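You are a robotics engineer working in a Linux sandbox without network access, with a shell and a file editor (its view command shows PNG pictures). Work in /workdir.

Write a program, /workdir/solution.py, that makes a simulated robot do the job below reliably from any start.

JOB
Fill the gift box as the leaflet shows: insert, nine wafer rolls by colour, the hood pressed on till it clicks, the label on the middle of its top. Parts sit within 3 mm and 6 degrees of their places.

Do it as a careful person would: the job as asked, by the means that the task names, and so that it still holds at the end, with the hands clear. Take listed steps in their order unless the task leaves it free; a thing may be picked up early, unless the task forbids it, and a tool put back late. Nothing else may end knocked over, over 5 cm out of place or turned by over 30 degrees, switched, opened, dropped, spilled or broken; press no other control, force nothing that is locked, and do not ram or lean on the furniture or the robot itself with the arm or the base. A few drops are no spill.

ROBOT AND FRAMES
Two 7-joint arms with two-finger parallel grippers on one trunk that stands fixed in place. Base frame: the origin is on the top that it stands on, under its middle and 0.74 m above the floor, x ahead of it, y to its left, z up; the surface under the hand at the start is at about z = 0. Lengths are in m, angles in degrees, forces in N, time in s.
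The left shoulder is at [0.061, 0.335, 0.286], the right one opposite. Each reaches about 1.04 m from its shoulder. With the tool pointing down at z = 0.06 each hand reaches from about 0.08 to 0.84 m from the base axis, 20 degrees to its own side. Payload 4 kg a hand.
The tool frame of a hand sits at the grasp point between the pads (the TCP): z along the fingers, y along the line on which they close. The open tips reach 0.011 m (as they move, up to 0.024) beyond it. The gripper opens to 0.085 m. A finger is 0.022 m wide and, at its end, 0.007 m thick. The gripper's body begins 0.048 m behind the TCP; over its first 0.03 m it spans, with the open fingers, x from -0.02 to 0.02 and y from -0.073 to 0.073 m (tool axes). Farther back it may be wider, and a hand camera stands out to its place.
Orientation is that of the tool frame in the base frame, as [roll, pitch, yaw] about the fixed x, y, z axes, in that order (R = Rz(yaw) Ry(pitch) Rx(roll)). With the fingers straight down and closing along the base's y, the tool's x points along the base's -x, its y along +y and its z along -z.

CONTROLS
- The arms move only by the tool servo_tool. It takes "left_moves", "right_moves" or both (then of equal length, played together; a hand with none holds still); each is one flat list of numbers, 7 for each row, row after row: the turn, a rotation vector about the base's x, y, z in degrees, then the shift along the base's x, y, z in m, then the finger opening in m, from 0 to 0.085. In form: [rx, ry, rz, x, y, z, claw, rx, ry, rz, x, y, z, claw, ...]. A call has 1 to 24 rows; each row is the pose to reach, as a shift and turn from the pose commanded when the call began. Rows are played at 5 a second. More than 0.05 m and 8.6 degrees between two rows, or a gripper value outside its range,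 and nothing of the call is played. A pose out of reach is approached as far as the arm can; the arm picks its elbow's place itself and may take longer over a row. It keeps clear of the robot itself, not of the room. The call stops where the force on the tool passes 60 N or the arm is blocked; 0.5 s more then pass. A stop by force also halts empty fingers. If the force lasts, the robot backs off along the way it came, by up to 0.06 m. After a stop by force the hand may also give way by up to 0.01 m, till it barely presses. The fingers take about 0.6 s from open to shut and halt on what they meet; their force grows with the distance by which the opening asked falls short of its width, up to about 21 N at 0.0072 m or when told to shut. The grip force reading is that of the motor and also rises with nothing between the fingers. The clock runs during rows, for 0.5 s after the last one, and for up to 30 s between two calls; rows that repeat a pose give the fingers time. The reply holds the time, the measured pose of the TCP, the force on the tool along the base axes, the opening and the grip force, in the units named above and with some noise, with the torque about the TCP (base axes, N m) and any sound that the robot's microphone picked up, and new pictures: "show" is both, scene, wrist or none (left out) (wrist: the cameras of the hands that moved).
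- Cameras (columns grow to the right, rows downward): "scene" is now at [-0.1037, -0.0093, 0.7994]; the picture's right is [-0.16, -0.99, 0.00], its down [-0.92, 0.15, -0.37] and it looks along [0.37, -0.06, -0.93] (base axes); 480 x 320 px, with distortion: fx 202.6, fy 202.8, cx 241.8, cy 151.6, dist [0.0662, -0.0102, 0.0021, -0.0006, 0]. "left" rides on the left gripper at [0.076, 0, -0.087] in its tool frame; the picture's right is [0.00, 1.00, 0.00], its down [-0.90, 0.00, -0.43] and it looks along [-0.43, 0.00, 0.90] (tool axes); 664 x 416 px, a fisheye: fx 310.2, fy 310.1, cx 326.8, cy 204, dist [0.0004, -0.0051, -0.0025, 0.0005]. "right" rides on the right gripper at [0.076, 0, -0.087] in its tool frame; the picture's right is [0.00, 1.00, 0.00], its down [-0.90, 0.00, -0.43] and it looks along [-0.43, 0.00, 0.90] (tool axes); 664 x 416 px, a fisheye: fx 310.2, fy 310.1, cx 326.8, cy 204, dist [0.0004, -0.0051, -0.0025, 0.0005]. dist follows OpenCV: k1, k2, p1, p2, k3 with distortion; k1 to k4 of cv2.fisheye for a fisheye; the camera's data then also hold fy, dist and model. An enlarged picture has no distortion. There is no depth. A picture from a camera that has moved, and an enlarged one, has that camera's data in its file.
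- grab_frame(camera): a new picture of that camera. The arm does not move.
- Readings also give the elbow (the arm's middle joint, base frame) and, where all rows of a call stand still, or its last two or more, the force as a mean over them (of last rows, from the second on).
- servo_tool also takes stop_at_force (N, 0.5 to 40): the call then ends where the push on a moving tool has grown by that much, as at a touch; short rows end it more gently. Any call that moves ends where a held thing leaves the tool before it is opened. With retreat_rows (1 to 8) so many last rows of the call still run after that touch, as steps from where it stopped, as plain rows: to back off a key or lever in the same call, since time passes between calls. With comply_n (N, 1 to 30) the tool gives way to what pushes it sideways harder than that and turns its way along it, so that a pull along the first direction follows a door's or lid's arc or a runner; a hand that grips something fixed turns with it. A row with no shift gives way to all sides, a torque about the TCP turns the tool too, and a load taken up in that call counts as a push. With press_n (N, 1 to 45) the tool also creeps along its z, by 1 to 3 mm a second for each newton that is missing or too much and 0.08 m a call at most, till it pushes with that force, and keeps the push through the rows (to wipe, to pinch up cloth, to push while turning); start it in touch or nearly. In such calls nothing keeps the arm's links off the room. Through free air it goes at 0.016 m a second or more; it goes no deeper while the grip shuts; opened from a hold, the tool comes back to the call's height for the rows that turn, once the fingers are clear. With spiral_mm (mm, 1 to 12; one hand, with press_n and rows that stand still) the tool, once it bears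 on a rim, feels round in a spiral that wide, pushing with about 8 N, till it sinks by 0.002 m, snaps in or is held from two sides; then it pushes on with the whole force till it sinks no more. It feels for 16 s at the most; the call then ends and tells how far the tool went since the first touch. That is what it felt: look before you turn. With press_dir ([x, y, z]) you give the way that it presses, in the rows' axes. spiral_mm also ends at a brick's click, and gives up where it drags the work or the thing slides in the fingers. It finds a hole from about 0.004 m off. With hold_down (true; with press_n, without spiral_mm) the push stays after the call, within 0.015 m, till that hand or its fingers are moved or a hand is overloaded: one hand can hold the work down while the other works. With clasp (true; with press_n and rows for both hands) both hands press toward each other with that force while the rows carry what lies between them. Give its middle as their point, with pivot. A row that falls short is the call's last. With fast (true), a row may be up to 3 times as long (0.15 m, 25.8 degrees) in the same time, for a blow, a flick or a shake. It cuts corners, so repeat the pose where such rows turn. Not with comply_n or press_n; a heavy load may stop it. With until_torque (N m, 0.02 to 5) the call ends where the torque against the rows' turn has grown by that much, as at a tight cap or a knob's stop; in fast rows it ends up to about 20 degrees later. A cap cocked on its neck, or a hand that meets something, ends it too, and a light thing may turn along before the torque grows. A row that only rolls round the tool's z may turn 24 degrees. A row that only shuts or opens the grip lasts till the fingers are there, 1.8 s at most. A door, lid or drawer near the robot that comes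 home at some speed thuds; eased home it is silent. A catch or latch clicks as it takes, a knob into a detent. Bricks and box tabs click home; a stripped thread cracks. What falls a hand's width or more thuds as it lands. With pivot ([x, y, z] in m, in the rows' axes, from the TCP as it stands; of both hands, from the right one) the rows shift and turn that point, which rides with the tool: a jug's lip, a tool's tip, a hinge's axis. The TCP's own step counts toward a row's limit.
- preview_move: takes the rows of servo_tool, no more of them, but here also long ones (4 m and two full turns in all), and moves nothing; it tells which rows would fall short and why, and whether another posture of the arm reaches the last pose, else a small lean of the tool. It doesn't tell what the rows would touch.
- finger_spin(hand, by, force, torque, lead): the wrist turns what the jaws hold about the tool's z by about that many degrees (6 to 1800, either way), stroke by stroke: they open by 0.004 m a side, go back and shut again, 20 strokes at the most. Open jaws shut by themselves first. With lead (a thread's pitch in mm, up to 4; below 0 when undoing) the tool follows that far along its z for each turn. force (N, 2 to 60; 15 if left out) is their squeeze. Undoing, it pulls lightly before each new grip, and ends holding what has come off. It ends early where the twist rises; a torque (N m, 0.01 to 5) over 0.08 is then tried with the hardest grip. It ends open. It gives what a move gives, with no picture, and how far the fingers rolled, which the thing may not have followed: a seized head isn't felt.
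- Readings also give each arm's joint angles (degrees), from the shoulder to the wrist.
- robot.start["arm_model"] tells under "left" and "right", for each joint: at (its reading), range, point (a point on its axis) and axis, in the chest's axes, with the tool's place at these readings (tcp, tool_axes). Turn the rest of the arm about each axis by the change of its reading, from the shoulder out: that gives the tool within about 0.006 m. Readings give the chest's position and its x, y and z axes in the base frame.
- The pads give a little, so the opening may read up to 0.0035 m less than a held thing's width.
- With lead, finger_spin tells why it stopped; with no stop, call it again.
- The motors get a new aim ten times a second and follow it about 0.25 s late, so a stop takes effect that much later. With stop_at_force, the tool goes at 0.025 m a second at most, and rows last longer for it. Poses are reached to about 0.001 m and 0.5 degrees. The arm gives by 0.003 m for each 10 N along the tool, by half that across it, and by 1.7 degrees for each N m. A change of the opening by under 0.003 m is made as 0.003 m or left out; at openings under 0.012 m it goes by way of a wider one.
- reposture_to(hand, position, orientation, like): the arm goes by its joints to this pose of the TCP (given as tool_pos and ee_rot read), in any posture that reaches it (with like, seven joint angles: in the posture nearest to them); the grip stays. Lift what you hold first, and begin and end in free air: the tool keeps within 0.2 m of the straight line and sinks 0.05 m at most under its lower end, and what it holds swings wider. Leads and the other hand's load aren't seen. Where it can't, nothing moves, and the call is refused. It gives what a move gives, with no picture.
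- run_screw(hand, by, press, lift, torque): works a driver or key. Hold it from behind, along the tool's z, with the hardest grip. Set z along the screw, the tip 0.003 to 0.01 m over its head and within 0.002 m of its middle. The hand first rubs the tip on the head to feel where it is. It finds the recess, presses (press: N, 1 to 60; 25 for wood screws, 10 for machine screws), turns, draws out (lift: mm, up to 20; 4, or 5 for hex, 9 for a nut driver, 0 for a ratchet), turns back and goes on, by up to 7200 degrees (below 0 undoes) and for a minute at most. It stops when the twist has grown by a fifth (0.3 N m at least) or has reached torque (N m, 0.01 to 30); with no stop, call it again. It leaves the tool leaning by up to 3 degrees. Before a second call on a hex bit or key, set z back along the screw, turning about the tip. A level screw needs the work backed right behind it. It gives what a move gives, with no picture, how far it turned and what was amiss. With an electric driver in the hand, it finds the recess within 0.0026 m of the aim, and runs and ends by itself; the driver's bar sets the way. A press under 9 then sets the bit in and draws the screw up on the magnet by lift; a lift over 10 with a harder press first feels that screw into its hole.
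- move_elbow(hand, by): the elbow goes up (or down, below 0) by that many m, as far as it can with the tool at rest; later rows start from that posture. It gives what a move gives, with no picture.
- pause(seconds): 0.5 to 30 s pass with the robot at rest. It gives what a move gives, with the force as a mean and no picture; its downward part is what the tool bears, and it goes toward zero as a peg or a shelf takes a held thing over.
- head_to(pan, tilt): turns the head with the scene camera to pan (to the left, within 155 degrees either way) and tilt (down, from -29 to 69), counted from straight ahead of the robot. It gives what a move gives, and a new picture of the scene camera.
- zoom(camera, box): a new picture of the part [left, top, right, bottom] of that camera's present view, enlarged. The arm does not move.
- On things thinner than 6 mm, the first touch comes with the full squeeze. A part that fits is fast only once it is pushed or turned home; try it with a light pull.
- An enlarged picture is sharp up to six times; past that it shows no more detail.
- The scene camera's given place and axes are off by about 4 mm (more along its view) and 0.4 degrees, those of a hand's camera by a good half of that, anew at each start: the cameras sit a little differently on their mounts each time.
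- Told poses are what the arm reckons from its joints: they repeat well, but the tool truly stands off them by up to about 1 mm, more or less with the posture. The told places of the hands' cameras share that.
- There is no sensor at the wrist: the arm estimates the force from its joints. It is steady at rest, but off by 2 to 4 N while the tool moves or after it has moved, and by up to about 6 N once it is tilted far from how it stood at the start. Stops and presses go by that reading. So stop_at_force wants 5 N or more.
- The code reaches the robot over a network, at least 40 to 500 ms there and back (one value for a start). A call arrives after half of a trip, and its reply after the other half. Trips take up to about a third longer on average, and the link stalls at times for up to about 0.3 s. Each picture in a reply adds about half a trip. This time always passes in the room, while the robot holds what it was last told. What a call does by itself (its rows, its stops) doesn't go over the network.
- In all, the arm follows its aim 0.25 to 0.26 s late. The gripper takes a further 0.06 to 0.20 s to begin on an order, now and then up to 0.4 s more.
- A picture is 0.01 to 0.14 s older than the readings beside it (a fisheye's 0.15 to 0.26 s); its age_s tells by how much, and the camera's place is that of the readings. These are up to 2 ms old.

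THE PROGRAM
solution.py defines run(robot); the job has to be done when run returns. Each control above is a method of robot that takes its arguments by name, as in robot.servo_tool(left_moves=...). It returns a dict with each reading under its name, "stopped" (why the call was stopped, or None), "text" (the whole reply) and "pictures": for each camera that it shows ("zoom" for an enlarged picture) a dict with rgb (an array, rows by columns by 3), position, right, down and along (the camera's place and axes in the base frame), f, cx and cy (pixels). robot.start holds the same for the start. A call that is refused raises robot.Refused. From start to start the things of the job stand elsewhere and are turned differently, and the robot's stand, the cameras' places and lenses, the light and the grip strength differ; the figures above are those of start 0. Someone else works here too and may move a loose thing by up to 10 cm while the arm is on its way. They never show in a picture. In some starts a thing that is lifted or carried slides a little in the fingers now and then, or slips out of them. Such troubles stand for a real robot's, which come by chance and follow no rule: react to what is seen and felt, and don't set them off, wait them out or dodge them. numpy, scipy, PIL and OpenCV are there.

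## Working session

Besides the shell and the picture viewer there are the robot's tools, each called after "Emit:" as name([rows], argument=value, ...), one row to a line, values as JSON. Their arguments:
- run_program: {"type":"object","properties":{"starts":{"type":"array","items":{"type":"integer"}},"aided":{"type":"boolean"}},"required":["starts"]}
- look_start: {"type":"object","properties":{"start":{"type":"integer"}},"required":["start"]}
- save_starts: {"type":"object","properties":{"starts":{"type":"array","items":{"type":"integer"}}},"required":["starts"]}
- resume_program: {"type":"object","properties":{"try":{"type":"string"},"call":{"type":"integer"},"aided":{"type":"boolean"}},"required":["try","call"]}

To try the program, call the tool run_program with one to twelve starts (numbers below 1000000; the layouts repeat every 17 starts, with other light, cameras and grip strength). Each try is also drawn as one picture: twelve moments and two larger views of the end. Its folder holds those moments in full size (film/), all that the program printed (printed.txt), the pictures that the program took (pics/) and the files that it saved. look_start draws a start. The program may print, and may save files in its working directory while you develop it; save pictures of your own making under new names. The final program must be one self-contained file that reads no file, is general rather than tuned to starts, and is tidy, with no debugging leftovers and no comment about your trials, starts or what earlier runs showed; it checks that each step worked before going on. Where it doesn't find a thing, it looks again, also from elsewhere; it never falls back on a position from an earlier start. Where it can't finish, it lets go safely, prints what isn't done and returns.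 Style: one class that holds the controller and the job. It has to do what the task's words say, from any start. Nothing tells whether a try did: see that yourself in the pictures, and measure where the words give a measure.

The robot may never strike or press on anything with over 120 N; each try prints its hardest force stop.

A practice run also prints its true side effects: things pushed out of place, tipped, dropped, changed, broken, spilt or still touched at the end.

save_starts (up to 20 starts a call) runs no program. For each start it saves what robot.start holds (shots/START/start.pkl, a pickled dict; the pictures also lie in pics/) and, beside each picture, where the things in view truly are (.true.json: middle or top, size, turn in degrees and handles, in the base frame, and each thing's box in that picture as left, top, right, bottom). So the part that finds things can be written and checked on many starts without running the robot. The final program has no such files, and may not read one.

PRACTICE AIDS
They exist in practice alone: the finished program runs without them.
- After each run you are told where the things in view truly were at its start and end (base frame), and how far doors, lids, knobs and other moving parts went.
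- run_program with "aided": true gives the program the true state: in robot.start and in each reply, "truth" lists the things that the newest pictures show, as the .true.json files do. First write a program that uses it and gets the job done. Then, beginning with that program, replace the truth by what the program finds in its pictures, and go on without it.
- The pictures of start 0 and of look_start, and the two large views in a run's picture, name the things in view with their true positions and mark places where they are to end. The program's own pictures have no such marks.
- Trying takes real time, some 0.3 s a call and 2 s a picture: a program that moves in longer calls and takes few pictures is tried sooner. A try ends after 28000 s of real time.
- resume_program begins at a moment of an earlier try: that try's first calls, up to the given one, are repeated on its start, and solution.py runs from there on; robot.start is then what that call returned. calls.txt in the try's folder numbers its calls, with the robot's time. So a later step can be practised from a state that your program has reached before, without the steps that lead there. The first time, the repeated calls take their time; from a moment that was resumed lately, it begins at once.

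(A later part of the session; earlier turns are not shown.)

```bash
cd /workdir && cat dev/parts/c_vision.py
```

```text
    # ------------------------------------------------------------------ pictures

    def camera_pose(self, picture):
        pose = np.eye(4)
        axes = np.stack([picture['right'], picture['down'], picture['along']], 1)
        pose[:3, :3] = Rotation.from_matrix(axes).as_matrix()
        pose[:3, 3] = picture['position']
        return pose

    def look(self, camera, points):
        """An enlarged picture that takes in these points, as far as the camera sees them."""
        lens = self.lens[camera]
        eye = self.camera_pose(lens) if camera == 'scene' else self.tool(camera) @ self.mount[camera]
        local = carry(inv(eye), points)
        off = np.hypot(local[:, 0], local[:, 1]) + 1e-9
        angle = np.arctan2(off, local[:, 2])
        spread = angle if lens.get('model') == 'fisheye' else np.tan(angle) * (1 + lens['dist'][0] * np.tan(angle) ** 2)
        size = np.array(lens['rgb'].shape[1::-1])
        places = np.clip(local[:, :2] * (lens['f'] * spread / off)[:, None] + (lens['cx'], lens['cy']), 0, size)
        span = np.minimum(max(np.ptp(places, axis=0).max() + 8, size[0] / 6), size)
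        corner = np.clip((places.min(0) + places.max(0) - span) / 2, 0, size - span)
        reply = self.call('zoom', camera=camera, box=[int(v) for v in (*corner, *(corner + span))])
        shot = self.develop(camera, reply['pictures']['zoom'], points)
        if camera != 'scene':
            self.hide(shot, moved(self.tool(camera), self.hand_balls(self.reading[camera + '_finger_gap'])[:FINGERS]))
        return shot

    def develop(self, camera, picture, points):
        """Turn a picture into tones that are zero on the bare table, whatever the light."""
        shot = SimpleNamespace(camera=camera, told=self.camera_pose(picture), f=picture['f'],
                               centre=np.array([picture['cx'], picture['cy']]))
        if camera in HANDS:
            shot.told[:3, 3] = (self.tool(camera) @ self.mount[camera])[:3, 3]
        logs = np.log(picture['rgb'].astype(np.float32) + 4)
        shot.hidden = np.zeros(logs.shape[:2], np.float32)
        shot.tone = np.dstack([logs[..., 0] - logs[..., 1], logs[..., 1] - logs[..., 2], logs.mean(2)])
        if camera not in self.table_tone:
            ground = np.linspace(points.min(0), points.max(0), 40)
            tones = self.sample(shot, np.array([(x, y, 0) for x in ground[:, 0] for y in ground[:, 1]]))
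            tones = tones[np.isfinite(tones[:, 0])]
            off = norm((tones - np.median(tones, 0)) * (1, 1, 0.2), axis=1)
            self.table_tone[camera] = np.median(tones[off <= np.median(off)], 0)
        shot.tone -= self.table_tone[camera]
        return shot

    def eye(self, shot):
        """Where the camera truly was for this picture."""
        return shot.told @ self.trim[shot.camera]

    def project(self, shot, points, eye=None):
        eye = self.eye(shot) if eye is None else eye
        local = (points - eye[:3, 3]) @ eye[:3, :3]
        return local[..., :2] / np.maximum(local[..., 2:], 1e-3) * shot.f + shot.centre

    def pixels(self, image, places):
        """The image at these places; not-a-number outside it."""
        grid = places.astype(np.float32).reshape(len(places), -1, 2)
        values = cv2.remap(image, grid, None, cv2.INTER_LINEAR, borderValue=[np.nan] * 4)
        return values.reshape(places.shape[:-1] + image.shape[2:])

    def sample(self, shot, points):
        return self.pixels(shot.tone, self.project(shot, points))

    def hide(self, shot, balls):
        """Mark what these balls (x, y, z, radius) cover, so that no edge is sought there."""
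        eye = self.eye(shot)
        balls = balls[(balls[:, :3] - eye[:3, 3]) @ eye[:3, 2] > 0.02]
        radii = balls[:, 3] * shot.f / ((balls[:, :3] - eye[:3, 3]) @ eye[:3, 2])
        for place, radius in zip(self.project(shot, balls[:, :3]), radii):
            cv2.circle(shot.hidden, (int(place[0]), int(place[1])), int(radius), 1.0, -1)

    def hide_solid(self, shot, corners):
        """Mark what the solid between these corners covers."""
        places = np.clip(self.project(shot, corners), -20000, 20000).astype(np.int32)
        cv2.fillConvexPoly(shot.hidden, cv2.convexHull(places), 1.0)

    # ------------------------------------------------------------------ finding things

    def likeness(self, colour, tone):
        """How much a tone looks like this colour, from 0 to 1."""
        red, yellow, light = np.moveaxis(tone, -1, 0)
        if colour == 'pink':
            return ramp(red, 0.35, 0.5) * ramp(red - 1.6 * yellow, 0.1, 0.3)
        if colour == 'green':
            return ramp(-red, 0.06, 0.15) * ramp(yellow, 0.25, 0.45)
        if colour == 'chocolate':
            return ramp(red, 0.2, 0.32) * ramp(-light, 0.35, 0.6) * ramp(red - 0.6 * yellow, 0, 0.1) \
                * ramp(2.6 * yellow - red, -0.1, 0.1)
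        if colour == 'orange':
            return ramp(red, 0.2, 0.3) * ramp(yellow, 0.3, 0.45) * ramp(light, -0.75, -0.5)
        return ramp(yellow, 0.12, 0.3) * ramp(red, 0.0, 0.08) * ramp(light, -1.2, -0.8)

    def stencils(self, name, x, y):
        """A thing seen from above, as layers: height, evidence, where it is high, where it is low."""
        radius = np.hypot(x, y)
        length, width, height = SIZE.get(name, (0, 0, 0))
        rim = np.maximum(abs(x) - length / 2, abs(y) - width / 2)

        def colour(kind):
            return lambda tone: self.likeness(kind, tone)

        def brightness(tone):
            return ramp(tone @ BLUE, -0.45, 0.3)

        def thin_gold(tone):
            warmth = np.minimum(tone[..., 1] + np.minimum(tone[..., 0], 0), 0.4)
            return ramp(cv2.morphologyEx(warmth, cv2.MORPH_TOPHAT, np.ones((5, 5))), 0.03, 0.13)

        def paper(tone):
            return ramp(np.maximum(tone[..., 2], np.minimum(tone[..., 1], 0.2)), -0.1, 0.25)

        if name == 'base':
            return [(0.014, colour('gold'), rim < 0, abs(rim - 0.008) < 0.008)]
        if name == 'insert':
            holes = np.array([np.hypot(x - a, y - b) for a, b in HOLES])
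            face = (rim < -0.001) & (holes.min(0) > 0.010)
            layers = [(height, brightness, face, low) for low in (holes.min(0) < 0.007, abs(rim - 0.005) < 0.003)]
            for kind, indices in FILLING.items():
                if self.filled >= set(indices):
                    tops = abs(holes[list(indices)].min(0) - 0.006) < 0.0015
                    layers.append((height + ROLL_SHOWS - 0.003, colour(kind), tops, abs(rim - 0.015) < 0.01))
            return layers
        if name == 'hood':
            return [(0.0015, thin_gold, abs(rim + 0.001) < 0.0012, abs(abs(rim + 0.001) - 0.007) < 0.002)]
        if name == 'rack':
            return [(0.02, lambda tone: ramp(abs(tone[..., 0]) + tone[..., 1], 0.15, 0.35),
                     abs(rim + 0.015) < 0.01, abs(rim - 0.015) < 0.01)]
        if name == 'label':
            return [(0, colour('orange'), abs(radius - 0.017) < 0.006, abs(radius - 0.03) < 0.004)]
        if name == 'block':
            disc = np.hypot(x, y - LABEL_ON_BLOCK[1])
            return [(height, colour('orange'), abs(disc - 0.017) < 0.006, abs(disc - 0.03) < 0.004),
                    (height, lambda tone: ramp(tone[..., 2], 0.05, 0.25) * ramp(tone[..., 1], 0.05, 0.15),
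                     (rim < -0.006) & (disc > 0.026), (abs(rim - 0.004) < 0.006) | (disc < 0.022))]
        if name == 'leaflet':
            return [(0, paper, (rim < 0) & (y < -0.04), (rim > 0.003) & (rim < 0.025) & (y < -0.07))]
        face = abs(radius - 0.0058) < 0.0012
        return [(0, colour(name), face, abs(radius - 0.011) < 0.002),
                (0, lambda tone: ramp(tone[..., 2], -2.6, -0.6), face, radius < 0.0033)]

    def search(self, shots, name, around, reach, yaws):
        """Slide a thing's stencils over the plane of the pose around: the best pose, and its score up to 1."""
        half = max(SIZE[name][:2]) * 0.6 + 0.03 if name in SIZE else 0.036
        cell = {'leaflet': 0.005, 'rack': 0.003}.get(name, 0.0015 if name in SIZE else 0.0005)
        edge, count = int(half / cell), (np.ones(2) * reach / cell).astype(int)
        steps = [np.arange(-edge - n, edge + n + 1) * cell for n in count]
        plane = np.dstack([*np.meshgrid(*steps, indexing='ij'), np.zeros((len(steps[0]), len(steps[1])))])
        u, v = np.meshgrid(*[np.arange(-edge, edge + 1) * cell] * 2, indexing='ij')
        views, best = {}, (-1.0, None)
        for yaw in yaws:
            c, s = np.cos(np.radians(yaw)), np.sin(np.radians(yaw))
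            layers, total = self.stencils(name, c * u + s * v, c * v - s * u), 0
            for index, (height, evidence, high, low) in enumerate(layers):
                if index not in views:
                    layer = carry(around, plane + (0, 0, height))
                    tones = np.array([self.top_view(shot, layer, cell) for shot in shots])
                    tone = np.nansum(tones, 0) / np.maximum(np.isfinite(tones).sum(0), 1)
                    views[index] = evidence(tone.astype(np.float32)).astype(np.float32)
                stencil = (high / high.sum() - low / low.sum()).astype(np.float32)
                total = total + cv2.matchTemplate(views[index], stencil, cv2.TM_CCORR) / len(layers)
            place = np.unravel_index(total.argmax(), total.shape)
            if total[place] > best[0]:
                best = (float(total[place]), around @ frame(np.r_[(place - count) * cell, 0], yaw))
        return best[1], best[0]

    def top_view(self, shot, plane, cell):
        distance = norm(plane.mean((0, 1)) - shot.told[:3, 3])
        blurred = cv2.GaussianBlur(shot.tone, None, 0.35 * cell * shot.f / distance)
        return self.pixels(blurred, self.project(shot, plane))

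    # ------------------------------------------------------------------ measuring things

    def outline(self, name, eye):
        """A thing's sharp edges as seen from eye: points, tangents, and the tone that falls to their right."""
        facing = np.degrees(np.arctan2(eye[1], eye[0]))
        if name == 'base':
            profile = [(0.0006, 0.0003), (0.0001, 0.0093), (0.0005, 0.0099), (0.0025, 0.0196), (0.003, 0.02)]
            return [(*edge, WARM) for edge in sides(*SIZE[name][:2], profile, eye)]
        if name == 'insert':
            length, width, height = SIZE[name]
            holes = [arc((*hole, height), HOLE_RADIUS, 345, 0) for hole in HOLES]
            return [(*edge, BLUE) for edge in holes + sides(length, width, [(0, height)], eye)]
        if name == 'hood':
            return [(*edge, WARM) for inset, sense in ((0, 1), (0.0015, -1))
                    for edge in sides(*SIZE[name][:2], [(inset, 0), (inset, 0.0048)], eye, sense)]
        if name == 'label':
            return [(*arc((0, 0, 0), LABEL_RADIUS, 0, 354, 60), WARM)]
        if name == 'block':
            liner = [line((0.03, -0.015, 0.046), (0.03, 0.023, 0.046), 14),
                     line((0.027, 0.026, 0.046), (-0.027, 0.026, 0.046), 14),
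                     line((-0.03, 0.023, 0.046), (-0.03, -0.015, 0.046), 14)]
            return [(*arc(LABEL_ON_BLOCK, LABEL_RADIUS, 0, 354, 60), WARM)] + [(*edge, LIGHT) for edge in liner]
        far_rim = arc((0, 0, 0), ROLL_RADIUS, facing + 110, facing + 250, 14)
        if name == 'roll top':
            return [(*far_rim, None), (*arc((0, 0, 0), ROLL_BORE, 345, 0), LIGHT)]
        left, right = arc((0, 0, 0), ROLL_RADIUS, facing - 85, facing + 85, 2)[0]
        high, low = (0, 0, 0.025), (0, 0, ROLL_LENGTH - 0.002)
        foot = arc((0, 0, -ROLL_LENGTH), ROLL_RADIUS, facing - 65, facing + 65, 20)
        return [(*edge, HUE[name]) for edge in
                (far_rim, line(left - high, left - low, 24), foot, line(right - low, right - high, 24))]

    def edge_points(self, shot, eye, points, tangents, look, reach):
        """Seek an edge across each of these points: where it lies, its normal, and whether it is clear."""
        places = self.project(shot, points, eye)
        along = self.project(shot, points + 1e-4 * tangents, eye) - places
        along /= norm(along, axis=1, keepdims=True) + 1e-12
        normal = along[:, ::-1] * (-1, 1)
        scale = shot.f / np.median((points - eye[:3, 3]) @ eye[:3, 2])
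        blur = max(1.0, 0.12 * reach * scale)
        span = np.ceil(reach * scale + 1)
        steps = np.arange(-span - 2 * blur, span + 2 * blur, 0.5)
        across = places[:, None] + steps[:, None] * normal[:, None]
        tones = np.mean([self.pixels(shot.tone, across + k * along[:, None]) for k in (-3, -1.5, 0, 1.5, 3)], 0)
        seen = np.isfinite(tones).all((1, 2)) & (self.pixels(shot.hidden, places) < 0.5)
        slope = 5 * blur * gaussian_filter1d(np.nan_to_num(tones), 2 * blur, axis=1, order=1, mode='nearest')
        response = norm(slope * (1.5, 1, 0.5), axis=2) if look is None else -slope @ look
        peak = (response[:, 1:-1] >= response[:, :-2]) & (response[:, 1:-1] >= response[:, 2:])
        favour = np.where(abs(steps) <= span, 1 - 0.5 * (steps / span) ** 2, 0)[1:-1]
        index = (response[:, 1:-1] * peak * favour).argmax(1) + 1
        before, strength, after = (response[np.arange(len(points)), index + k] for k in (-1, 0, 1))
        offset = steps[index] + 0.25 * (before - after) / np.minimum(before - 2 * strength + after, -1e-9)
        clear = seen & (strength > 0.05) & (abs(offset) <= span)
        return places + offset[:, None] * normal, normal, scale, seen, clear

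    def fit(self, shots, name, pose, slack, reach=0.004, calibrate=False):
        """Move a thing's pose until its outline lies on the pictures' edges.

        slack tells how far it may plausibly be off along and about its own axes (m, degrees). With
        calibrate, the camera's place on its mount is fitted too; so is the width of a gripped roll.
        Returns the pose and the share of the outline in view that found its edge.
        """
        slack = np.r_[slack[:3], np.radians(slack[3:]), np.repeat((0.003, 0.002), 3) * calibrate, 0.1 * (name in HUE)]
        free = np.flatnonzero(slack)

        def unpack(values):
            full = np.zeros(13)
            full[free] = values * slack[free]
            squashed = pose @ twist(full[:6]) * (1, 1 + full[12], 1, 1)
            return squashed, [self.eye(shot) @ twist(full[6:12]) for shot in shots]

        def misses(values):
            thing, eyes = unpack(values)
            return np.concatenate([
                ((found - self.project(shot, carry(thing, points), eye)) * normal).sum(1) / scale
                for shot, eye, (points, found, normal, scale) in zip(shots, eyes, marks)])

        def cost(values):
            miss = misses(values)
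            robust = np.sign(miss) * tolerance * np.sqrt(np.log1p((miss / tolerance) ** 2))
            return np.r_[robust / (2 * tolerance), values]

        values = np.zeros(len(free))
        for span in (reach, 0.6 * reach, max(0.3 * reach, 0.0009), 0.0007):
            (thing, eyes), marks, in_view, tolerance = unpack(values), [], 0, span / 5
            for shot, eye in zip(shots, eyes):
                pieces = []
                for points, tangents, look in self.outline(name, carry(inv(thing), eye[:3, 3])):
                    found, normal, scale, seen, clear = self.edge_points(
                        shot, eye, carry(thing, points), tangents @ thing[:3, :3].T, look, span)
                    pieces.append((points[clear], found[clear], normal[clear], np.full(clear.sum(), scale)))
                    in_view += seen.sum()
                marks.append([np.concatenate(column) for column in zip(*pieces)])
            if sum(len(mark[0]) for mark in marks) < 15:
                return pose, 0.0
            values = least_squares(cost, values, method='lm', diff_step=1e-4, xtol=1e-5).x
        thing, eyes = unpack(values)
        thing[:3, 1] /= norm(thing[:3, 1])
        share = float((abs(misses(values)) < 0.0004).sum() / in_view)
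        if calibrate and share > 0.6:
            self.trim[shots[0].camera] = inv(shots[0].told) @ eyes[0]
        return thing, share

    def rack_colours(self, shots, rack):
        """The colour of the roll in each of the rack's slots, or None where it is empty."""
        colours = []
        for slot in SLOTS:
            shaft = carry(rack, [(slot[0] + a, slot[1] + b, z) for z in np.linspace(0.055, 0.078, 6)
                                 for a, b in product((-0.003, 0.003), repeat=2)])
            tones = np.concatenate([self.sample(shot, shaft) for shot in shots])
            votes = {colour: np.nanmean(np.r_[self.likeness(colour, tones), 0]) for colour in FILLING}
            colour = max(votes, key=votes.get)
            colours.append(colour if votes[colour] > 0.3 else None)
        return colours
```

```bash
cd /workdir && sed -n 1,330p dev/parts/d_job.py
```

```text
    # ------------------------------------------------------------------ knowing where things are

    def corners(self, name, pose, margin=0.0):
        length, width, height = SIZE[name]
        return carry(pose, list(product((-length / 2 - margin, length / 2 + margin), (-width / 2 - margin, width / 2 + margin),
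                                        (0, 0.02 if name == 'hood' else height))))

    def balls(self, name):
        """Balls that cover a thing that can be carried, in its own frame. A roll's origin is its top."""
        if name in FILLING:
            return chain((0, 0, -0.002), (0, 0, 0.008 - ROLL_LENGTH), 0.0088, 14)
        if name == 'label':
            return np.c_[arc((0, 0, 0), LABEL_RADIUS - 0.003, 0, 330, 12)[0], np.full(12, 0.003)]
        length, width, height = SIZE[name]
        radius = min(width, height) / 2
        return np.concatenate([chain((radius / 2 - length / 2, y, z), (length / 2 - radius / 2, y, z), radius, 12)
                               for y in {radius - width / 2, width / 2 - radius} for z in {radius, height - radius}])

    def hole(self, index):
        """The pose of a hole's mouth."""
        return self.at['insert'] @ frame((*HOLES[index], SIZE['insert'][2]))

    def note(self, name, pose):
        """Note where a thing is; what has been put together moves as one."""
        joined = ['base'] + [part for part in SEAT if part in self.done]
        if name in joined and name in self.at:
            change = pose @ inv(self.at[name])
            self.at.update({part: change @ self.at[part] for part in joined})
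        self.at[name] = pose

    def survey(self):
        """Find the things with the head camera, the arms out of its way."""
        for hand in HANDS:
            self.park(hand)
        wanted = {'base': range(0, 180, 3), 'insert': range(0, 360, 3), 'hood': range(0, 180, 2),
                  'rack': range(-135, -45, 3), 'block': range(0, 360, 6)}
        for step, hidden in (('insert', 'base'), ('hood', 'hood')):
            if step in self.done:
                del wanted[hidden]
        for pan, tilt in ((0, 60), (15, 66), (-15, 54)):
            self.lens['scene'] = self.call('head_to', pan=pan, tilt=tilt)['pictures']['scene']
            shots = [self.look('scene', np.array(list(product((0.08, 0.56), (y - 0.24, y + 0.24), (0,)))))
                     for y in (0, -0.34, 0.34)]
            for name, yaws in list(wanted.items()):
                pose = self.search(shots, name, frame((0.31, 0, SEAT[name] if name in self.done else 0)), (0.23, 0.5), yaws)[0]
                close = self.look('scene', self.corners(name, pose, 0.04))
                pose, score = self.search([close], name, pose, 0.01, range(-4, 5))
                if score > self.sure(name):
                    self.note(name, pose)
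                    del wanted[name]
                    if name == 'rack':
                        self.stock = self.rack_colours([close], pose)
            if 'leaflet' not in self.at:
                shot = self.look('scene', np.array(list(product((0.35, 0.8), (-0.45, 0.45), (0,)))))
                self.at['leaflet'] = self.search([shot], 'leaflet', frame((0.62, 0, 0)), (0.2, 0.3), range(-123, -56, 3))[0]
            if not wanted:
                return
        raise RuntimeError('not found: ' + ', '.join(wanted))

    def sure(self, name):
        """The least score at which a thing counts as found; rolls and hood hide much of the insert."""
        return SURE[name] * (0.5 if name == 'insert' and self.filled else 1)

    def fit_insert(self, shot, pose, slack):
        """Fit the insert's outline where the rolls in it leave it in view."""
        view = SimpleNamespace(**{**vars(shot), 'hidden': shot.hidden.copy()})
        for index in self.filled:
            shaft = chain((*HOLES[index], 0.042), (*HOLES[index], 0.086), 0.0105, 9)
            self.hide(view, moved(pose, shaft))
        return self.fit([view], 'insert', pose, slack)

    def measure(self, hand, name, shot=None, wide=True):
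        """Measure a standing thing from where the hand is, seeking it all around if it has been moved."""
        guess = self.at[name]
        level = frame(guess[:3, 3], yaw_of(guess))
        for reach, turn in ((0.03, 12), (0.13, 180 if name in ('insert', 'block') else 90))[:1 + wide]:
            if shot is None or reach > 0.1:
                shot = self.look(hand, self.corners(name, guess, reach - 0.005))
            pose, score = self.search([shot], name, level, reach, range(-turn, turn + 1, 2 if name == 'hood' else 3))
            if score < 0.8 * self.sure(name):
                continue
            share, slack = 1, (0.005, 0.005, 0, 0, 0, 3)
            if name == 'rack':
                self.stock = self.rack_colours([shot], pose)
            elif name == 'insert':
                pose, share = self.fit_insert(shot, pose, slack)
            elif hand in self.calibrated:
                pose, share = self.fit([shot], name, pose, slack)
            if share > 0.45:
                return self.note(name, pose)
        raise RuntimeError(f'the {name} is not where it was')

    def measure_box(self, hand, shot):
        """Measure the box in a picture. Returns whether it was still about where it was thought to be."""
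        before = self.at['base']
        if 'insert' not in self.done:
            self.measure(hand, 'base', shot)
        else:
            pose, share = self.fit_insert(shot, self.at['insert'], (0.003, 0.003, 0.0003, 0, 0, 1.5))
            if share > 0.6:
                self.note('insert', pose)
            else:
                self.measure(hand, 'insert', shot)
        distance, angle = apart(before, self.at['base'])
        return distance < 0.012 and angle < 8

    def view_from_above(self, hand, name, height=0.15, twists=(0, 60, -60, 120, -120)):
        """Bring the hand's camera over a thing; twists are the wrist's angles to choose from."""
        self.park(OTHER[hand])
        place = self.at[name][:3, 3] * (1, 1, 0)
        heading = np.degrees(np.arctan2(*(place - self.arm[hand].shoulder)[1::-1]))
        views = [frame(place + (0, 0, z), heading + 180 + turn) @ DOWN
                 for z in (height, height + 0.07) for turn in twists]
        costs = [self.effort(hand, view, OPEN, rise=0) + rank for rank, view in enumerate(views)]
        self.go(hand, views[int(np.argmin(costs))], OPEN)

    def calibrate(self, hand):
        """Fit the camera's true place on the hand from three views of the base."""
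        shots, places = [], []
        for turn, height in ((0, 0.2), (120, 0.14), (-120, 0.14)):
            self.view_from_above(hand, 'base', height, (turn, turn + 20, turn - 20))
            shots.append(self.look(hand, self.corners('base', self.at['base'], 0.03)))
            self.measure(hand, 'base', shots[-1])
            places.append(self.at['base'])
        if max(apart(places[0], place)[0] for place in places) > 0.015:
            raise RuntimeError('the base was moved meanwhile')
        self.at['base'], share = self.fit(shots, 'base', places[0], (0.005, 0.005, 0, 0, 0, 3), 0.007, True)
        if share < 0.7:
            raise RuntimeError(f'the {hand} camera could not be calibrated')
        self.calibrated.add(hand)

    # ------------------------------------------------------------------ holding things

    def take(self, hand, name, pose):
        """Note the pose of a thing that the hand holds, and where it was first taken."""
        home = self.held[hand].home if self.held[hand] else pose
        self.held[hand] = SimpleNamespace(name=name, inside=inv(self.tool(hand)) @ pose, home=home)
        self.load[hand] = moved(self.held[hand].inside, self.balls(name))

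    def held_pose(self, hand):
        return self.tool(hand) @ self.held[hand].inside

    def tool_for(self, hand, pose):
        """The tool's pose that brings the held thing to this pose."""
        return pose @ inv(self.held[hand].inside)

    def seize(self, hand, name, pose, claw):
        """Close the fingers on a thing at this pose."""
        self.grip(hand, claw)
        if self.reading[hand + '_finger_gap'] < claw + 0.0005:
            raise RuntimeError(f'the fingers closed on nothing ({name})')
        self.take(hand, name, pose)

    def release(self, hand, claw):
        self.grip(hand, claw)
        self.held[hand], self.load[hand] = None, np.zeros((0, 4))

    def free_spot(self, hand):
        """A pose on the table, near where the held part came from, with room for the fingers around it."""
        held, best = self.held[hand], (np.inf, None)
        things = [box for name, box in self.obstacles().items() if name != 'table']
        for radius in (0, 0.02, 0.04, 0.06, 0.09):
            for offset in arc((0, 0, 0), radius, 0, 330, 12 if radius else 1)[0]:
                spot = frame(held.home[:3, 3] * (1, 1, 0) + offset, yaw_of(held.home))
                gaps = np.array([clearance(moved(spot, self.balls(held.name)), *box) for box in things])
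                cost = 400 * radius + 2000 * (ramp(gaps, 0.05, 0) ** 2).sum()
                if cost < best[0]:
                    cost += self.effort(hand, self.tool_for(hand, spot), self.claw[hand], ('table',))
                    best = min(best, (cost, spot), key=lambda choice: choice[0])
        return held.home if best[1] is None else best[1]

    def put_down(self, hand):
        """Set the held thing down safely: a part on the table, a roll or the label where it came from."""
        held = self.held[hand]
        spot = self.free_spot(hand) if held.name in SEAT else held.home
        self.go(hand, self.aloft(hand, self.tool_for(hand, spot), self.claw[hand]))
        self.move(hand, self.tool_for(hand, raised(spot, 0.0015)), step=0.005, stop_at_force=7)
        if held.name in SEAT:
            self.at[held.name] = spot
        self.release(hand, self.claw[hand] + 0.015)
        self.rise(hand)

    # ------------------------------------------------------------------ insert and hood

    def hold_on(self, name, yaw, lean, offset):
        """The tool's pose, in the part's own frame, that holds the insert or hood across its width."""
        _, width, height = SIZE[name]
        depth = {'insert': 0.0115, 'hood': 0.028}[name] - 0.011 * abs(np.sin(np.radians(lean)))
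        return self.pinch(frame((offset, 0, height - depth)), yaw, lean, width)

    def seat(self, name, turn):
        return self.at['base'] @ frame((0, 0, SEAT[name]), turn)

    def plan_part(self, name):
        """Choose the hand, its hold and the way round in which the part goes onto the base; None if none does."""
        claw, best = SIZE[name][1] + 0.014, (400, None)
        touch = (name, 'base', 'filling', 'insert') if name == 'hood' else (name, 'base')
        offsets = (0, 0.012, -0.012, 0.025, -0.025, 0.04, -0.04, 0.055, -0.055)
        for hand in HANDS:
            rival = self.parked(OTHER[hand])
            for offset, lean, yaw in product(offsets, (0, 8, -8, 15, -15, 22, 30, 38), (0, 180)):
                cost = abs(lean) + 600 * abs(offset)
                if cost < best[0]:
                    hold = self.hold_on(name, yaw, lean, offset)
                    cost += self.effort(hand, self.at[name] @ hold, claw, (name,), rival)
                    for turn in (0, 180) if cost < best[0] else ():
                        total = cost + self.effort(hand, self.seat(name, turn) @ hold, claw, touch, rival)
                        if total < best[0]:
                            best = (total, (hand, hold, turn))
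        return best[1]

    def fetch_part(self, name):
        """Pick up the insert or hood. Returns the hand, and the way round in which the part is to go."""
        claw = SIZE[name][1] + 0.014
        for _ in range(5):
            plan = self.plan_part(name)
            if plan is None and name == 'insert':
                self.put_down(self.fetch_part('hood')[0])
                plan = self.plan_part(name)
            if plan is None:
                raise RuntimeError(f'no hand can take the {name}')
            (hand, hold, turn), planned = plan, self.at[name]
            self.park(OTHER[hand])
            self.go(hand, self.aloft(hand, planned @ hold, OPEN), OPEN)
            self.measure(hand, name)
            if name == 'insert' and apart(planned, self.at['hood'])[0] < 0.2:
                with suppress(RuntimeError):
                    self.measure(hand, 'hood', wide=False)
            if apart(planned, self.at[name])[0] < 0.02 and self.effort(hand, self.at[name] @ hold, claw, (name,)) < 400:
                planned = self.at[name]
                self.glide(hand, raised(planned @ hold, 0.045), claw=claw + 0.008, step=0.02)
                self.measure(hand, name)
                if apart(planned, self.at[name])[0] < 0.004:
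                    break
        else:
            raise RuntimeError(f'the {name} does not stay in its place')
        grasp = self.at[name] @ hold
        self.glide(hand, raised(grasp, 0.04), claw=claw)
        if self.move(hand, grasp, step=0.005, stop_at_force=10):
            raise RuntimeError(f'the fingers met something on the way to the {name}')
        self.seize(hand, name, self.at[name], SIZE[name][1] - SQUEEZE)
        del self.at[name]
        self.glide(hand, raised(self.tool(hand), 0.02), step=0.008, rest=0)
        return hand, turn

    def see_part(self, hand):
        """Measure the held part and the box in one picture. Returns whether the box has stayed."""
        name, pose = self.held[hand].name, self.held_pose(hand)
        shot = self.look(hand, np.r_[self.corners(name, pose, 0.005), self.corners('base', self.at['base'], 0.01)])
        pose, share = self.fit([shot], name, pose, (0.004, 0.002, 0.003, 0.5, 3, 1))
        if share < 0.45:
            raise RuntimeError(f'the {name} is not in the hand as it should be')
        self.take(hand, name, pose)
        if name == 'insert':
            self.hide_solid(shot, self.corners(name, pose, 0.002))
        return self.measure_box(hand, shot)

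    def aim_part(self, hand, turn):
        """Hold the part beside the box, where both are seen."""
        name, claw = self.held[hand].name, self.claw[hand]
        for _ in range(3):
            views = [self.aloft(hand, self.tool_for(hand, self.seat(name, turn) @ frame((0, side, 0))), claw)
                     for side in np.multiply((1, -1), 0.1 if name == 'insert' else 0.13)]
            self.go(hand, min(views, key=lambda view: self.effort(hand, view, claw, rise=0)))
            if self.see_part(hand):
                return self.glide(hand, self.aloft(hand, self.tool_for(hand, self.seat(name, turn)), claw), step=0.02)
        raise RuntimeError('the box does not stay in its place')

    def lower_part(self, hand, turn, start, end):
        """Lower the held part gently between these heights over its seat. Returns whether it met nothing."""
        seated = self.tool_for(hand, self.seat(self.held[hand].name, turn))
        self.glide(hand, raised(seated, start), step=0.015)
        self.move(hand, raised(seated, end), step=0.0015, stop_at_force=7)
        return self.tool(hand)[2, 3] < seated[2, 3] + end + 0.003

    def place_insert(self):
        hand, turn = self.fetch_part('insert')
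        for _ in range(3):
            self.aim_part(hand, turn)
            if self.lower_part(hand, turn, 0.021, 0.0008):
                break
        else:
            raise RuntimeError('the insert does not go into the base')
        self.release(hand, SIZE['insert'][1] + 0.012)
        self.glide(hand, raised(self.tool(hand), 0.09), step=0.02)
        self.grip(hand, OPEN)
        shot = self.look(hand, self.corners('base', self.at['base'], 0.02))
        pose, share = self.fit_insert(shot, self.seat('insert', turn), (0.003, 0.003, 0.003, 2, 2, 2))
        self.hide_solid(shot, self.corners('insert', pose, 0.0007))
        self.at['base'] = self.fit([shot], 'base', self.at['base'], (0.002, 0.002, 0, 0, 0, 1), 0.002)[0]
        distance, angle = apart(pose, self.seat('insert', turn))
        if share < 0.65 or distance > 0.003 or angle > 3:
            raise RuntimeError('the insert does not sit in the base')
        self.at['insert'] = frame((*pose[:2, 3], SEAT['insert']), yaw_of(pose))

    def place_hood(self):
        self.clicked = False
        hand, turn = self.fetch_part('hood')
        for _ in range(3):
            self.aim_part(hand, turn)
            self.glide(hand, self.tool_for(hand, raised(self.seat('hood', turn), 0.032)), step=0.01)
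            if self.see_part(hand) and self.lower_part(hand, turn, 0.015, 0.002):
                break
        else:
            raise RuntimeError('the hood does not go over the base')
        self.release(hand, SIZE['hood'][1] + 0.014)
        self.at['hood'] = self.seat('hood', turn)
        self.glide(hand, raised(self.tool(hand), 0.045), step=0.02)
        self.grip(hand, 0)
        top, heading = frame(carry(self.at['hood'], (0, 0, SIZE['hood'][2]))), yaw_of(self.tool(hand) @ DOWN)
        spots = {lean: self.pinch(top, heading, lean, 0) for lean in (0, 8, -8, 15, -15)}
        spot = spots[min(spots, key=lambda lean: abs(lean) + self.effort(hand, spots[lean], 0, ('hood', 'filling'), rise=0.03))]
        self.glide(hand, raised(spot, 0.016), step=0.01)
        self.move(hand, spot, step=0.002, stop_at_force=5)
        if self.tool(hand)[2, 3] > spot[2, 3] + 0.005:
            raise RuntimeError('the hood stands too high')
        for force in (20, 28, 36, 45):
            if self.press(hand, spot, force) > -0.002 and self.clicked:
                return
        raise RuntimeError('the hood did not click')

    # ------------------------------------------------------------------ rolls

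    def plan_roll(self, colour):
        """Choose a roll of this colour, a hole for it, the hand, and the hand's poses on the roll."""
        best = (500, None)
        slot = next((slot for slot, kind in enumerate(self.stock) if kind == colour), None)
        if slot is None:
            raise RuntimeError(f'no {colour} roll is left in the rack')
```

```bash
cd /workdir && sed -n 330,610p dev/parts/d_job.py; cat dev/hook.py
```

```text
            raise RuntimeError(f'no {colour} roll is left in the rack')
        top = frame(carry(self.at['rack'], (*SLOTS[slot], ROLL_TOP)))
        holes = [index for index in FILLING[colour] if index not in self.filled]
        for hand, lean in product(('right', 'left'), (0, 8, -8, 14, 20, 25, 30)):
            cost = abs(lean) + 60 * (hand == 'left')
            if cost > best[0]:
                continue
            rival = self.parked(OTHER[hand])
            hold = self.pinch(frame((0.005 * np.tan(np.radians(lean)), 0, -0.014 + 0.0001 * abs(lean))), 0, lean, 0)
            picks = [(self.effort(hand, top @ frame(yaw=yaw) @ hold, 0.03, ('stock',), rival), yaw) for yaw in range(0, 360, 15)]
            for index, turn in product(holes, (90, -90)):
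                inward = turn * HOLES[index][1] > 0
                goal = self.hole(index) @ frame((0, 0, 0.058), turn)
                total = cost + self.effort(hand, goal @ hold, 0.02, ('filling',), rival) + inward * (6 + abs(lean))
                if total < best[0]:
                    wrist = self.posture(hand, goal @ hold, 0.02, ('filling',), rival)[1][6]
                    for effort, yaw in picks:
                        if total + effort < best[0]:
                            swing = min(abs(q[6] - wrist) for q in self.inverse(hand, top @ frame(yaw=yaw) @ hold))
                            if total + effort + 0.02 * swing < best[0]:
                                best = (total + effort + 0.02 * swing, (hand, slot, yaw, hold, index, turn))
        if best[1] is None:
            raise RuntimeError(f'no hand can bring a {colour} roll to its hole')
        return best[1]

    def see_roll_top(self, hand, colour, place, reach):
        """The pose of the top of a standing roll near a place."""
        shot = self.look(hand, place + np.array(list(product((-0.03, 0.03), (-0.03, 0.03), (0,)))))
        top, score = self.search([shot], colour, frame(place), reach, [0])
        top, share = self.fit([shot], 'roll top', top, (0.003, 0.003, 0, 0, 0, 0), 0.0015)
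        if score < 0.35 or share < 0.35:
            raise RuntimeError(f'the {colour} roll does not stand where it should')
        return top

    def place_roll(self, colour):
        hand, slot, yaw, hold, index, turn = self.plan_roll(colour)
        self.park(OTHER[hand])
        top = frame(carry(self.at['rack'], (*SLOTS[slot], ROLL_TOP)), yaw)
        self.go(hand, raised(top @ hold, 0.04), 0.03)
        top = self.see_roll_top(hand, colour, top[:3, 3], 0.014) @ frame(yaw=yaw)
        self.glide(hand, raised(top @ hold, 0.025), top @ hold, step=0.01)
        self.seize(hand, colour, top, 0.012)
        self.stock[slot] = None
        self.glide(hand, raised(self.tool(hand), 0.035), step=0.01, rest=0)
        self.sink_roll(hand, index, turn)
        self.release(hand, 0.021)
        self.filled.add(index)
        self.glide(hand, raised(self.tool(hand), 0.045), step=0.015)
        self.see_roll_top(hand, colour, raised(self.hole(index), ROLL_SHOWS)[:3, 3], 0.005)

    def see_roll(self, hand, index):
        """Measure the held roll and the box in one picture. Returns whether the box has stayed."""
        colour, pose = self.held[hand].name, self.held_pose(hand)
        shot = self.look(hand, np.r_[carry(self.hole(index), list(product((-0.05, 0.05), (-0.03, 0.03), (0,)))),
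                                     carry(pose, list(product((-0.012, 0.012), (0,), (0.005,))))])
        pose, share = self.fit([shot], colour, pose, (0.0005, 0.001, 0.002, 1, 3, 0), 0.003)
        if share < 0.4:
            raise RuntimeError('the roll is not in the hand as it should be')
        self.take(hand, colour, pose)
        self.hide(shot, moved(pose, self.balls(colour)))
        return self.measure_box(hand, shot)

    def sink_roll(self, hand, index, turn):
        """Bring the held roll into its hole.

        A picture tells well on which line of sight the roll's foot lies but not how far along it, so the
        foot passes the hole's mouth along that line.
        """
        def foot_at(height, slant=False):
            upright = self.tool_for(hand, self.hole(index) @ frame((0, 0, ROLL_LENGTH), turn))
            sight = self.hole(index)[:3, 3] - (upright @ self.mount[hand] @ self.trim[hand])[:3, 3]
            return shifted(upright, height * sight / sight[2]) if slant else raised(upright, height)

        for _ in range(4):
            self.go(hand, self.aloft(hand, foot_at(0), self.claw[hand]))
            if not self.see_roll(hand, index):
                continue
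            self.glide(hand, foot_at(0.075), foot_at(0.015), step=0.02)
            if not self.see_roll(hand, index):
                continue
            self.glide(hand, foot_at(0.005, True), step=0.006)
            if not (self.move(hand, foot_at(-0.002, True), foot_at(-0.005), step=0.0015, stop_at_force=6)
                    or self.move(hand, foot_at(ROLL_SHOWS - ROLL_LENGTH + 0.004), step=0.003, stop_at_force=6)):
                return
        raise RuntimeError('the roll does not go into its hole')

    def place_rolls(self, colour):
        self.view_from_above('right', 'rack', 0.19)
        self.measure('right', 'rack')
        while set(FILLING[colour]) - self.filled:
            self.place_roll(colour)

    # ------------------------------------------------------------------ label

    def label_hold(self, skew, tilt, flip):
        """The tool's pose, in the label's frame, that pinches its overhang from the side."""
        angle = np.radians(skew)
        out = max(0.014 * np.cos(angle), 0.0075 + 0.011 * abs(np.sin(angle)))
        aside = np.sign(skew) * np.interp(abs(skew), (0, 30, 90), (0, 0.006, 0.002))
        return self.pinch(frame((aside, -out, 0), 90 + skew, tilt - 90), flip, 0, 0)

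    def drawn_back(self, pose, by):
        """The tool's pose moved level, against the way that the fingers point."""
        way = pose[:3, 2] * (1, 1, 0)
        return shifted(pose, -by * way / norm(way))

    def hood_top(self, heading):
        return self.at['hood'] @ frame((0, 0, SIZE['hood'][2]), heading)

    def label_goal(self, heading):
        """The held label's pose, with x along the fingers, when its far edge meets the hood."""
        return self.hood_top(heading) @ frame((LABEL_RADIUS, 0, 0.0005), pitch=LABEL_TILT) @ frame((-LABEL_RADIUS, 0, 0))

    def plan_laying(self, hand, inside, square):
        """Choose the heading from which the hand lays the label, and the other hand's pose that pins it.

        At the heading square, or half a turn from it, the label's print runs along the box.
        """
        presser, options, best = OTHER[hand], [], (400, None, None)
        for heading in (side + turn for side in (90, 270) for turn in range(-45, 46, 15)):
            pose = self.label_goal(heading) @ inv(inside)
            costs = [self.effort(hand, self.drawn_back(pose, by), 0.006, ('hood', 'filling'), self.parked(presser), 0.05)
                     for by in (0, 0.04)]
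            options.append((max(costs) + 0.2 * abs(heading % 180 - 90) + 12 * ((heading - square) % 180 != 0), heading, pose))
        for cost, heading, pose in sorted(options, key=lambda option: option[0]):
            if cost < best[0]:
                rival = self.arm_balls(hand, self.posture(hand, pose, 0.006, ('hood', 'filling'), self.parked(presser))[1], 0.006)
                for lean, yaw in product((0, 8, -8, 16, -16), range(0, 360, 30)):
                    total = cost + abs(lean) + 0.04 * abs(yaw - 180)
                    if total < best[0]:
                        pin = self.pinch(frame((0.02, 0, 0)), yaw, lean, 0)
                        total += self.effort(presser, self.hood_top(heading) @ pin, 0, ('hood', 'filling'), rival)
                        best = min(best, (total, heading, pin), key=lambda choice: choice[0])
        return best

    def plan_label(self):
        """Choose the hand that peels the label off, and its hold."""
        label, picks, best = self.at['block'] @ frame(LABEL_ON_BLOCK), [], (400, None)
        for hand, flip, skew in product(HANDS, (90, -90), range(-90, 91, 15)):
            rival, choice = self.parked(OTHER[hand]), (400, None)
            for tilt in (20, 26, 32, 38, 45):
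                cost, grasp = tilt - 20 + 0.3 * abs(skew), label @ self.label_hold(skew, tilt, flip)
                for by in (0, 0.03):
                    if cost < choice[0]:
                        cost += self.effort(hand, self.drawn_back(grasp, by), 0.016, ('block',), rival) / 2
                choice = min(choice, (cost, tilt), key=lambda option: option[0])
            picks.append((choice[0], hand, skew, choice[1], flip))
        for cost, hand, skew, tilt, flip in sorted(picks, key=lambda pick: pick[0]):
            if cost + 25 < best[0]:
                cost += self.plan_laying(hand, inv(self.label_hold(skew, 0, flip)) @ frame(yaw=90 + skew), 90 + skew)[0]
                best = min(best, (cost, (hand, skew, tilt, flip)), key=lambda choice: choice[0])
        if best[1] is None:
            raise RuntimeError('no hand can bring the label to the hood')
        return best[1]

    def fetch_label(self):
        """Peel the label off its liner. Returns the hand, and the heading that is square to the print."""
        for _ in range(4):
            hand, skew, tilt, flip = self.plan_label()
            hold, planned = frame(LABEL_ON_BLOCK) @ self.label_hold(skew, tilt, flip), self.at['block']
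            self.park(OTHER[hand])
            self.go(hand, self.aloft(hand, self.drawn_back(planned @ hold, 0.03), 0.016), 0.016)
            self.measure(hand, 'block')
            if apart(planned, self.at['block'])[0] < 0.02:
                break
        else:
            raise RuntimeError('the label does not stay in its place')
        grasp = self.at['block'] @ hold
        self.glide(hand, self.drawn_back(grasp, 0.03), step=0.015)
        self.measure(hand, 'block', wide=False)
        if self.move(hand, grasp, step=0.005, stop_at_force=10):
            raise RuntimeError('the fingers met something on the way to the label')
        self.grip(hand, 0)
        self.take(hand, 'label', self.tool(hand) @ inv(self.label_hold(skew, 0, flip)) @ frame(yaw=90 + skew))
        self.glide(hand, raised(grasp, 0.035), step=0.003, rest=0)
        return hand, 90 + skew

    def see_label(self, presser, guess, reach):
        """Measure the label near a pose, and the box, in one picture of the pressing hand."""
        holder = OTHER[presser]
        shot = self.look(presser, np.r_[self.corners('base', self.at['base'], 0.01), carry(guess, self.balls('label')[:, :3] * 1.6)])
        self.hide(shot, moved(self.tool(holder), self.hand_balls(self.claw[holder]) + (0, 0, 0, 0.003)))
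        pose, score = self.search([shot], 'label', guess, reach, [0])
        pose, share = self.fit([shot], 'label', pose, (0.002, 0.002, 0.001, 0, 0, 0), 0.0015)
        if score < 0.35 or share < 0.4:
            raise RuntimeError('the label is not where it should be')
        self.hide_solid(shot, carry(pose, self.balls('label')[:, :3] * 1.25))
        return pose, self.measure_box(presser, shot)

    def place_label(self):
        hand, square = self.fetch_label()
        presser = OTHER[hand]
        for _ in range(3):
            self.park(presser)
            _, heading, pin = self.plan_laying(hand, self.held[hand].inside, square)
            if heading is None:
                raise RuntimeError('the hands cannot meet over the hood')
            self.go(hand, self.aloft(hand, self.tool_for(hand, self.label_goal(heading)), 0))
            self.go(presser, raised(self.hood_top(heading) @ pin, 0.12), 0)
            label, stayed = self.see_label(presser, self.held_pose(hand), 0.015)
            if stayed:
                break
        else:
            raise RuntimeError('the box does not stay in its place')
        # The two arms' readings differ a little, so the label is steered by what the pressing hand sees.
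        for height in (0.004, 0):
            way = raised(self.label_goal(heading), height)[:3, 3] - label[:3, 3]
            self.glide(hand, shifted(self.tool(hand), way), step=0.008)
            label = shifted(label, way)
            if height:
                self.glide(presser, raised(self.hood_top(heading) @ pin, 0.06), step=0.02)
                label = self.see_label(presser, label, 0.005)[0]
        self.glide(presser, raised(self.hood_top(heading) @ pin, 0.008), step=0.01)
        self.move(presser, rest=9, press_n=10, hold_down=True, press_dir=[0, 0, -1])
        self.move(hand, raised(self.tool(hand), 0.003), claw=0.007, rest=3)
        self.held[hand], self.load[hand] = None, np.zeros((0, 4))
        self.move(hand, self.drawn_back(self.tool(hand), 0.014), step=0.002, rest=0)
        self.move(hand, raised(self.drawn_back(self.tool(hand), 0.026), 0.004), step=0.005, rest=0)
        self.move(presser, raised(self.tool(presser), 0.035), step=0.005)
        self.glide(presser, raised(self.hood_top(heading) @ pin, 0.06), step=0.02)
        label = self.see_label(presser, self.hood_top(heading), 0.012)[0]
        for spot in ((0, 0, 0), (-0.015, 0, 0), (0, 0.015, 0), (0, -0.015, 0)):
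            self.press(presser, self.hood_top(heading) @ frame(spot) @ frame((-0.02, 0, 0)) @ pin, 10)
        self.glide(presser, raised(self.hood_top(heading) @ pin, 0.06), step=0.02)
        label = self.see_label(presser, self.hood_top(heading), 0.012)[0]
        if apart(label, self.hood_top(heading))[0] > 0.003:
            print('The label is off the middle of the hood.')

    # ------------------------------------------------------------------ the job

    def unfold(self):
        """Lift both hands and bring the elbows up."""
        for hand in HANDS:
            pose = self.tool(hand)
            out = pose[:2, 3] - self.arm[hand].shoulder[:2]
            pose[:3, 3] = *(pose[:2, 3] - out * max(0, 1 - 0.4 / norm(out))), 0.38
            self.move(hand, raised(self.tool(hand), max(0, 0.33 - self.tool(hand)[2, 3])), pose, rest=0)
            if abs(self.joints(hand)[2]) > 20:
                self.call('move_elbow', hand=hand, by=0.25)

    def let_go(self):
        """Put down what the hands still hold, and lift them clear."""
        for hand in HANDS:
            if self.held[hand] and self.reading[hand + '_finger_gap'] > self.claw[hand] + 0.0005:
                self.put_down(hand)
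            elif self.held[hand] or self.claw[hand] < 0.02:
                self.release(hand, self.claw[hand] + 0.01)
            self.rise(hand)

    def attempt(self, step, *arguments):
        """Do a step, beginning anew with a look around each time it goes wrong. Returns whether it is done."""
        for tries in range(4):
            try:
                if tries or not self.at:
                    self.let_go()
                    self.survey()
                step(*arguments)
                return True
            except (RuntimeError, self.robot.Refused) as trouble:
                print(f'Trouble: {trouble}.')
        return False

    def run(self):
        steps = {'left camera': (self.calibrate, 'left'), 'right camera': (self.calibrate, 'right'),
                 'insert': (self.place_insert,), **{colour + ' rolls': (self.place_rolls, colour) for colour in FILLING},
                 'hood': (self.place_hood,), 'label': (self.place_label,)}
        self.unfold()
        for name, step in steps.items():
            if not self.attempt(*step):
                break
            self.done.append(name)
        with suppress(RuntimeError, self.robot.Refused):
            self.let_go()
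            for hand in HANDS:
                self.park(hand)
        undone = [name for name in steps if name not in self.done]
        print('Not done: ' + ', '.join(undone) if undone else 'The gift box is filled, shut and labelled.')


def run(robot):
    GiftBox(robot).run()


# ================================================================== DEV HOOKS
import pickle, traceback, os
np.set_printoptions(precision=4, suppress=True, linewidth=200)
def log(*a):
    with open('log.txt', 'a') as f: print(*a, file=f)
def P(p):
    if p is None: return 'None'
    r = Rotation.from_matrix(p[:3, :3]).as_euler('xyz', degrees=True)
    return '[%.1f %.1f %.1f|%.1f %.1f %.1f]' % (*(p[:3, 3]*1000), *r)
class Spy:
    def __init__(s, r, n=0): s.__dict__.update(r=r, n=n, pic=0, truth=None)
    def __getattr__(s, k):
        a = getattr(s.r, k)
        if k in ('start', 'Refused'): return a
        def f(**kw):
            s.n += 1
            try: rep = a(**kw)
            except s.r.Refused as e:
                log('  #%d REFUSED' % s.n, k, str(e)[:200]); raise
            if rep.get('truth'): s.truth = rep['truth']
            if 'heard' in rep['text']: log('  HEARD', k, [x for x in rep if 'hear' in x], [l for l in rep['text'].splitlines() if 'heard' in l][:2])
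            if k == 'zoom': s.pic = s.n; s.last_pic = rep['pictures']['zoom']
            elif k in ('servo_tool', 'reposture_to', 'pause', 'move_elbow'):
                h = kw.get('hand') or ('left' if 'left_moves' in kw else 'right')
                extra = [l[:230] for l in rep['text'].split('\n') if l.strip() and not any(w in l for w in ('time:', '_tool_pos', '_ee_rot', '_force:', '_torque', '_gap', 'angles', '_elbow', 'chest', 'head pan', 'allow a turn', '_mean', 'truth'))]
                log('  #%d %.0fs %s %s' % (s.n, rep['time'], k[:3], h[0]), [round(v*1000, 1) for v in rep[h+'_tool_pos']], rep[h+'_ee_rot'], 'F', rep[h+'_contact_force'], 'g %.1f %.1f' % (rep[h+'_finger_gap']*1000, rep[h+'_finger_force']),
                    [int(v) for v in rep[h+'_joint angles']] if k[0] in 'rm' else {a: b for a, b in kw.items() if 'moves' not in a} or '', ('STOP '+str(rep['stopped'])) if rep['stopped'] else '', extra or '')
            return rep
        return f
def overlay(g, shot, name, pose, path):
    sc = 1.5; im = cv2.resize(shot.rgb[..., ::-1], None, fx=sc, fy=sc, interpolation=cv2.INTER_CUBIC); eye = g.eye(shot)
    cs, _ = cv2.findContours(cv2.resize(shot.hidden, None, fx=sc, fy=sc).astype(np.uint8), cv2.RETR_LIST, cv2.CHAIN_APPROX_NONE); cv2.drawContours(im, cs, -1, (255, 128, 0), 1)
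    for pts, tan, look in g.outline(name, carry(np.linalg.inv(pose), eye[:3, 3])):
        f, n, s, seen, clear = g.edge_points(shot, eye, carry(pose, pts), tan@pose[:3, :3].T, look, .0007)
        for uv, col in ((g.project(shot, carry(pose, pts)), (255, 0, 255)), (f[clear], (255, 255, 0))):
            for u, v in uv:
                if abs(u)+abs(v) < 5000: cv2.circle(im, (int((u+.5)*sc*16-8), int((v+.5)*sc*16-8)), 20, col, -1, cv2.LINE_AA, 4)
    cv2.imwrite(path, im, [cv2.IMWRITE_JPEG_QUALITY, 88])
def state(g): return {k: v for k, v in g.__dict__.items() if k not in ('robot', 'reading')}
class Dev(GiftBox):
    def develop(s, camera, picture, points):
        shot = super().develop(camera, picture, points); shot.rgb = picture['rgb']; shot.n = s.robot.pic
        cv2.imwrite('z%03d.png' % shot.n, picture['rgb'][..., ::-1])
        pickle.dump(dict(camera=camera, pic={k: v for k, v in picture.items() if k != 'rgb'}, trim=s.trim, tone=s.table_tone, at=s.at, filled=s.filled, mount=s.mount, done=s.done, stock=s.stock, claw=s.claw, load=s.load, held=s.held,
                         reading={k: v for k, v in s.reading.items() if k not in ('pictures', 'text', 'truth', 'arm_model')}, truth=s.robot.truth), open('z%03d.pkl' % shot.n, 'wb'))
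        return shot
    def search(s, shots, name, *a, **k):
        p, sc = super().search(shots, name, *a, **k); log('  z%d search %s %.2f' % (shots[0].n, name, sc), P(p)); return p, sc
    def fit(s, shots, name, pose, *a, **k):
        p, sh = super().fit(shots, name, pose, *a, **k); d = np.linalg.inv(pose)@p
        log('  z%d fit %s %.2f' % (shots[0].n, name, sh), P(p), 'd', P(d), ('trim '+P(s.trim[shots[0].camera])) if len(shots) > 1 else '')
        overlay(s, shots[0], name, p, 'f%03d_%s.jpg' % (shots[0].n, name.replace(' ', ''))); return p, sh
    def move(s, hand, *poses, **k):
        r = super().move(hand, *poses, **k)
        if poses: log('       err', P(np.linalg.inv(frame(poses[-1][:3, 3]))@s.tool(hand)@np.linalg.inv(poses[-1])@frame(poses[-1][:3, 3])))
        return r
def traced(name):
    def f(s, *a, **k):
        log('> %s #%d' % (name, s.robot.n), [x for x in a if isinstance(x, (str, int, float))])
        if name.startswith(('place_', 'press_')) or name in ('survey',): pickle.dump(state(s), open('s%03d_%s.pkl' % (s.robot.n, name), 'wb'))
        try: r = getattr(GiftBox, name)(s, *a, **k)
        except RuntimeError as e:
            log('! %s: %s' % (name, str(e)[:200])); raise
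        if name.startswith('plan_'): log('<', name, [P(x) if getattr(x, 'shape', 0) == (4, 4) else x for x in r or ()])
        return r
    return f
for _n in dir(GiftBox):
    if _n.startswith(('place_', 'plan_', 'fetch_', 'aim_', 'press_', 'sink_', 'recover', 'put_')) and _n != 'plan_laying' or _n in ('survey', 'calibrate', 'let_go'): setattr(Dev, _n, traced(_n))
RESUME = None
def run(robot):
    try:
        if RESUME:
            g = Dev.__new__(Dev); g.__dict__.update(pickle.load(open(RESUME[0], 'rb'))); g.robot = Spy(robot, int(os.path.basename(RESUME[0])[1:4])); g.reading = dict(robot.start)
            exec(RESUME[1], globals(), {'g': g})
        else:
            Dev(Spy(robot)).run()
    except Exception:
        log(traceback.format_exc()); print(traceback.format_exc()[-400:])
```

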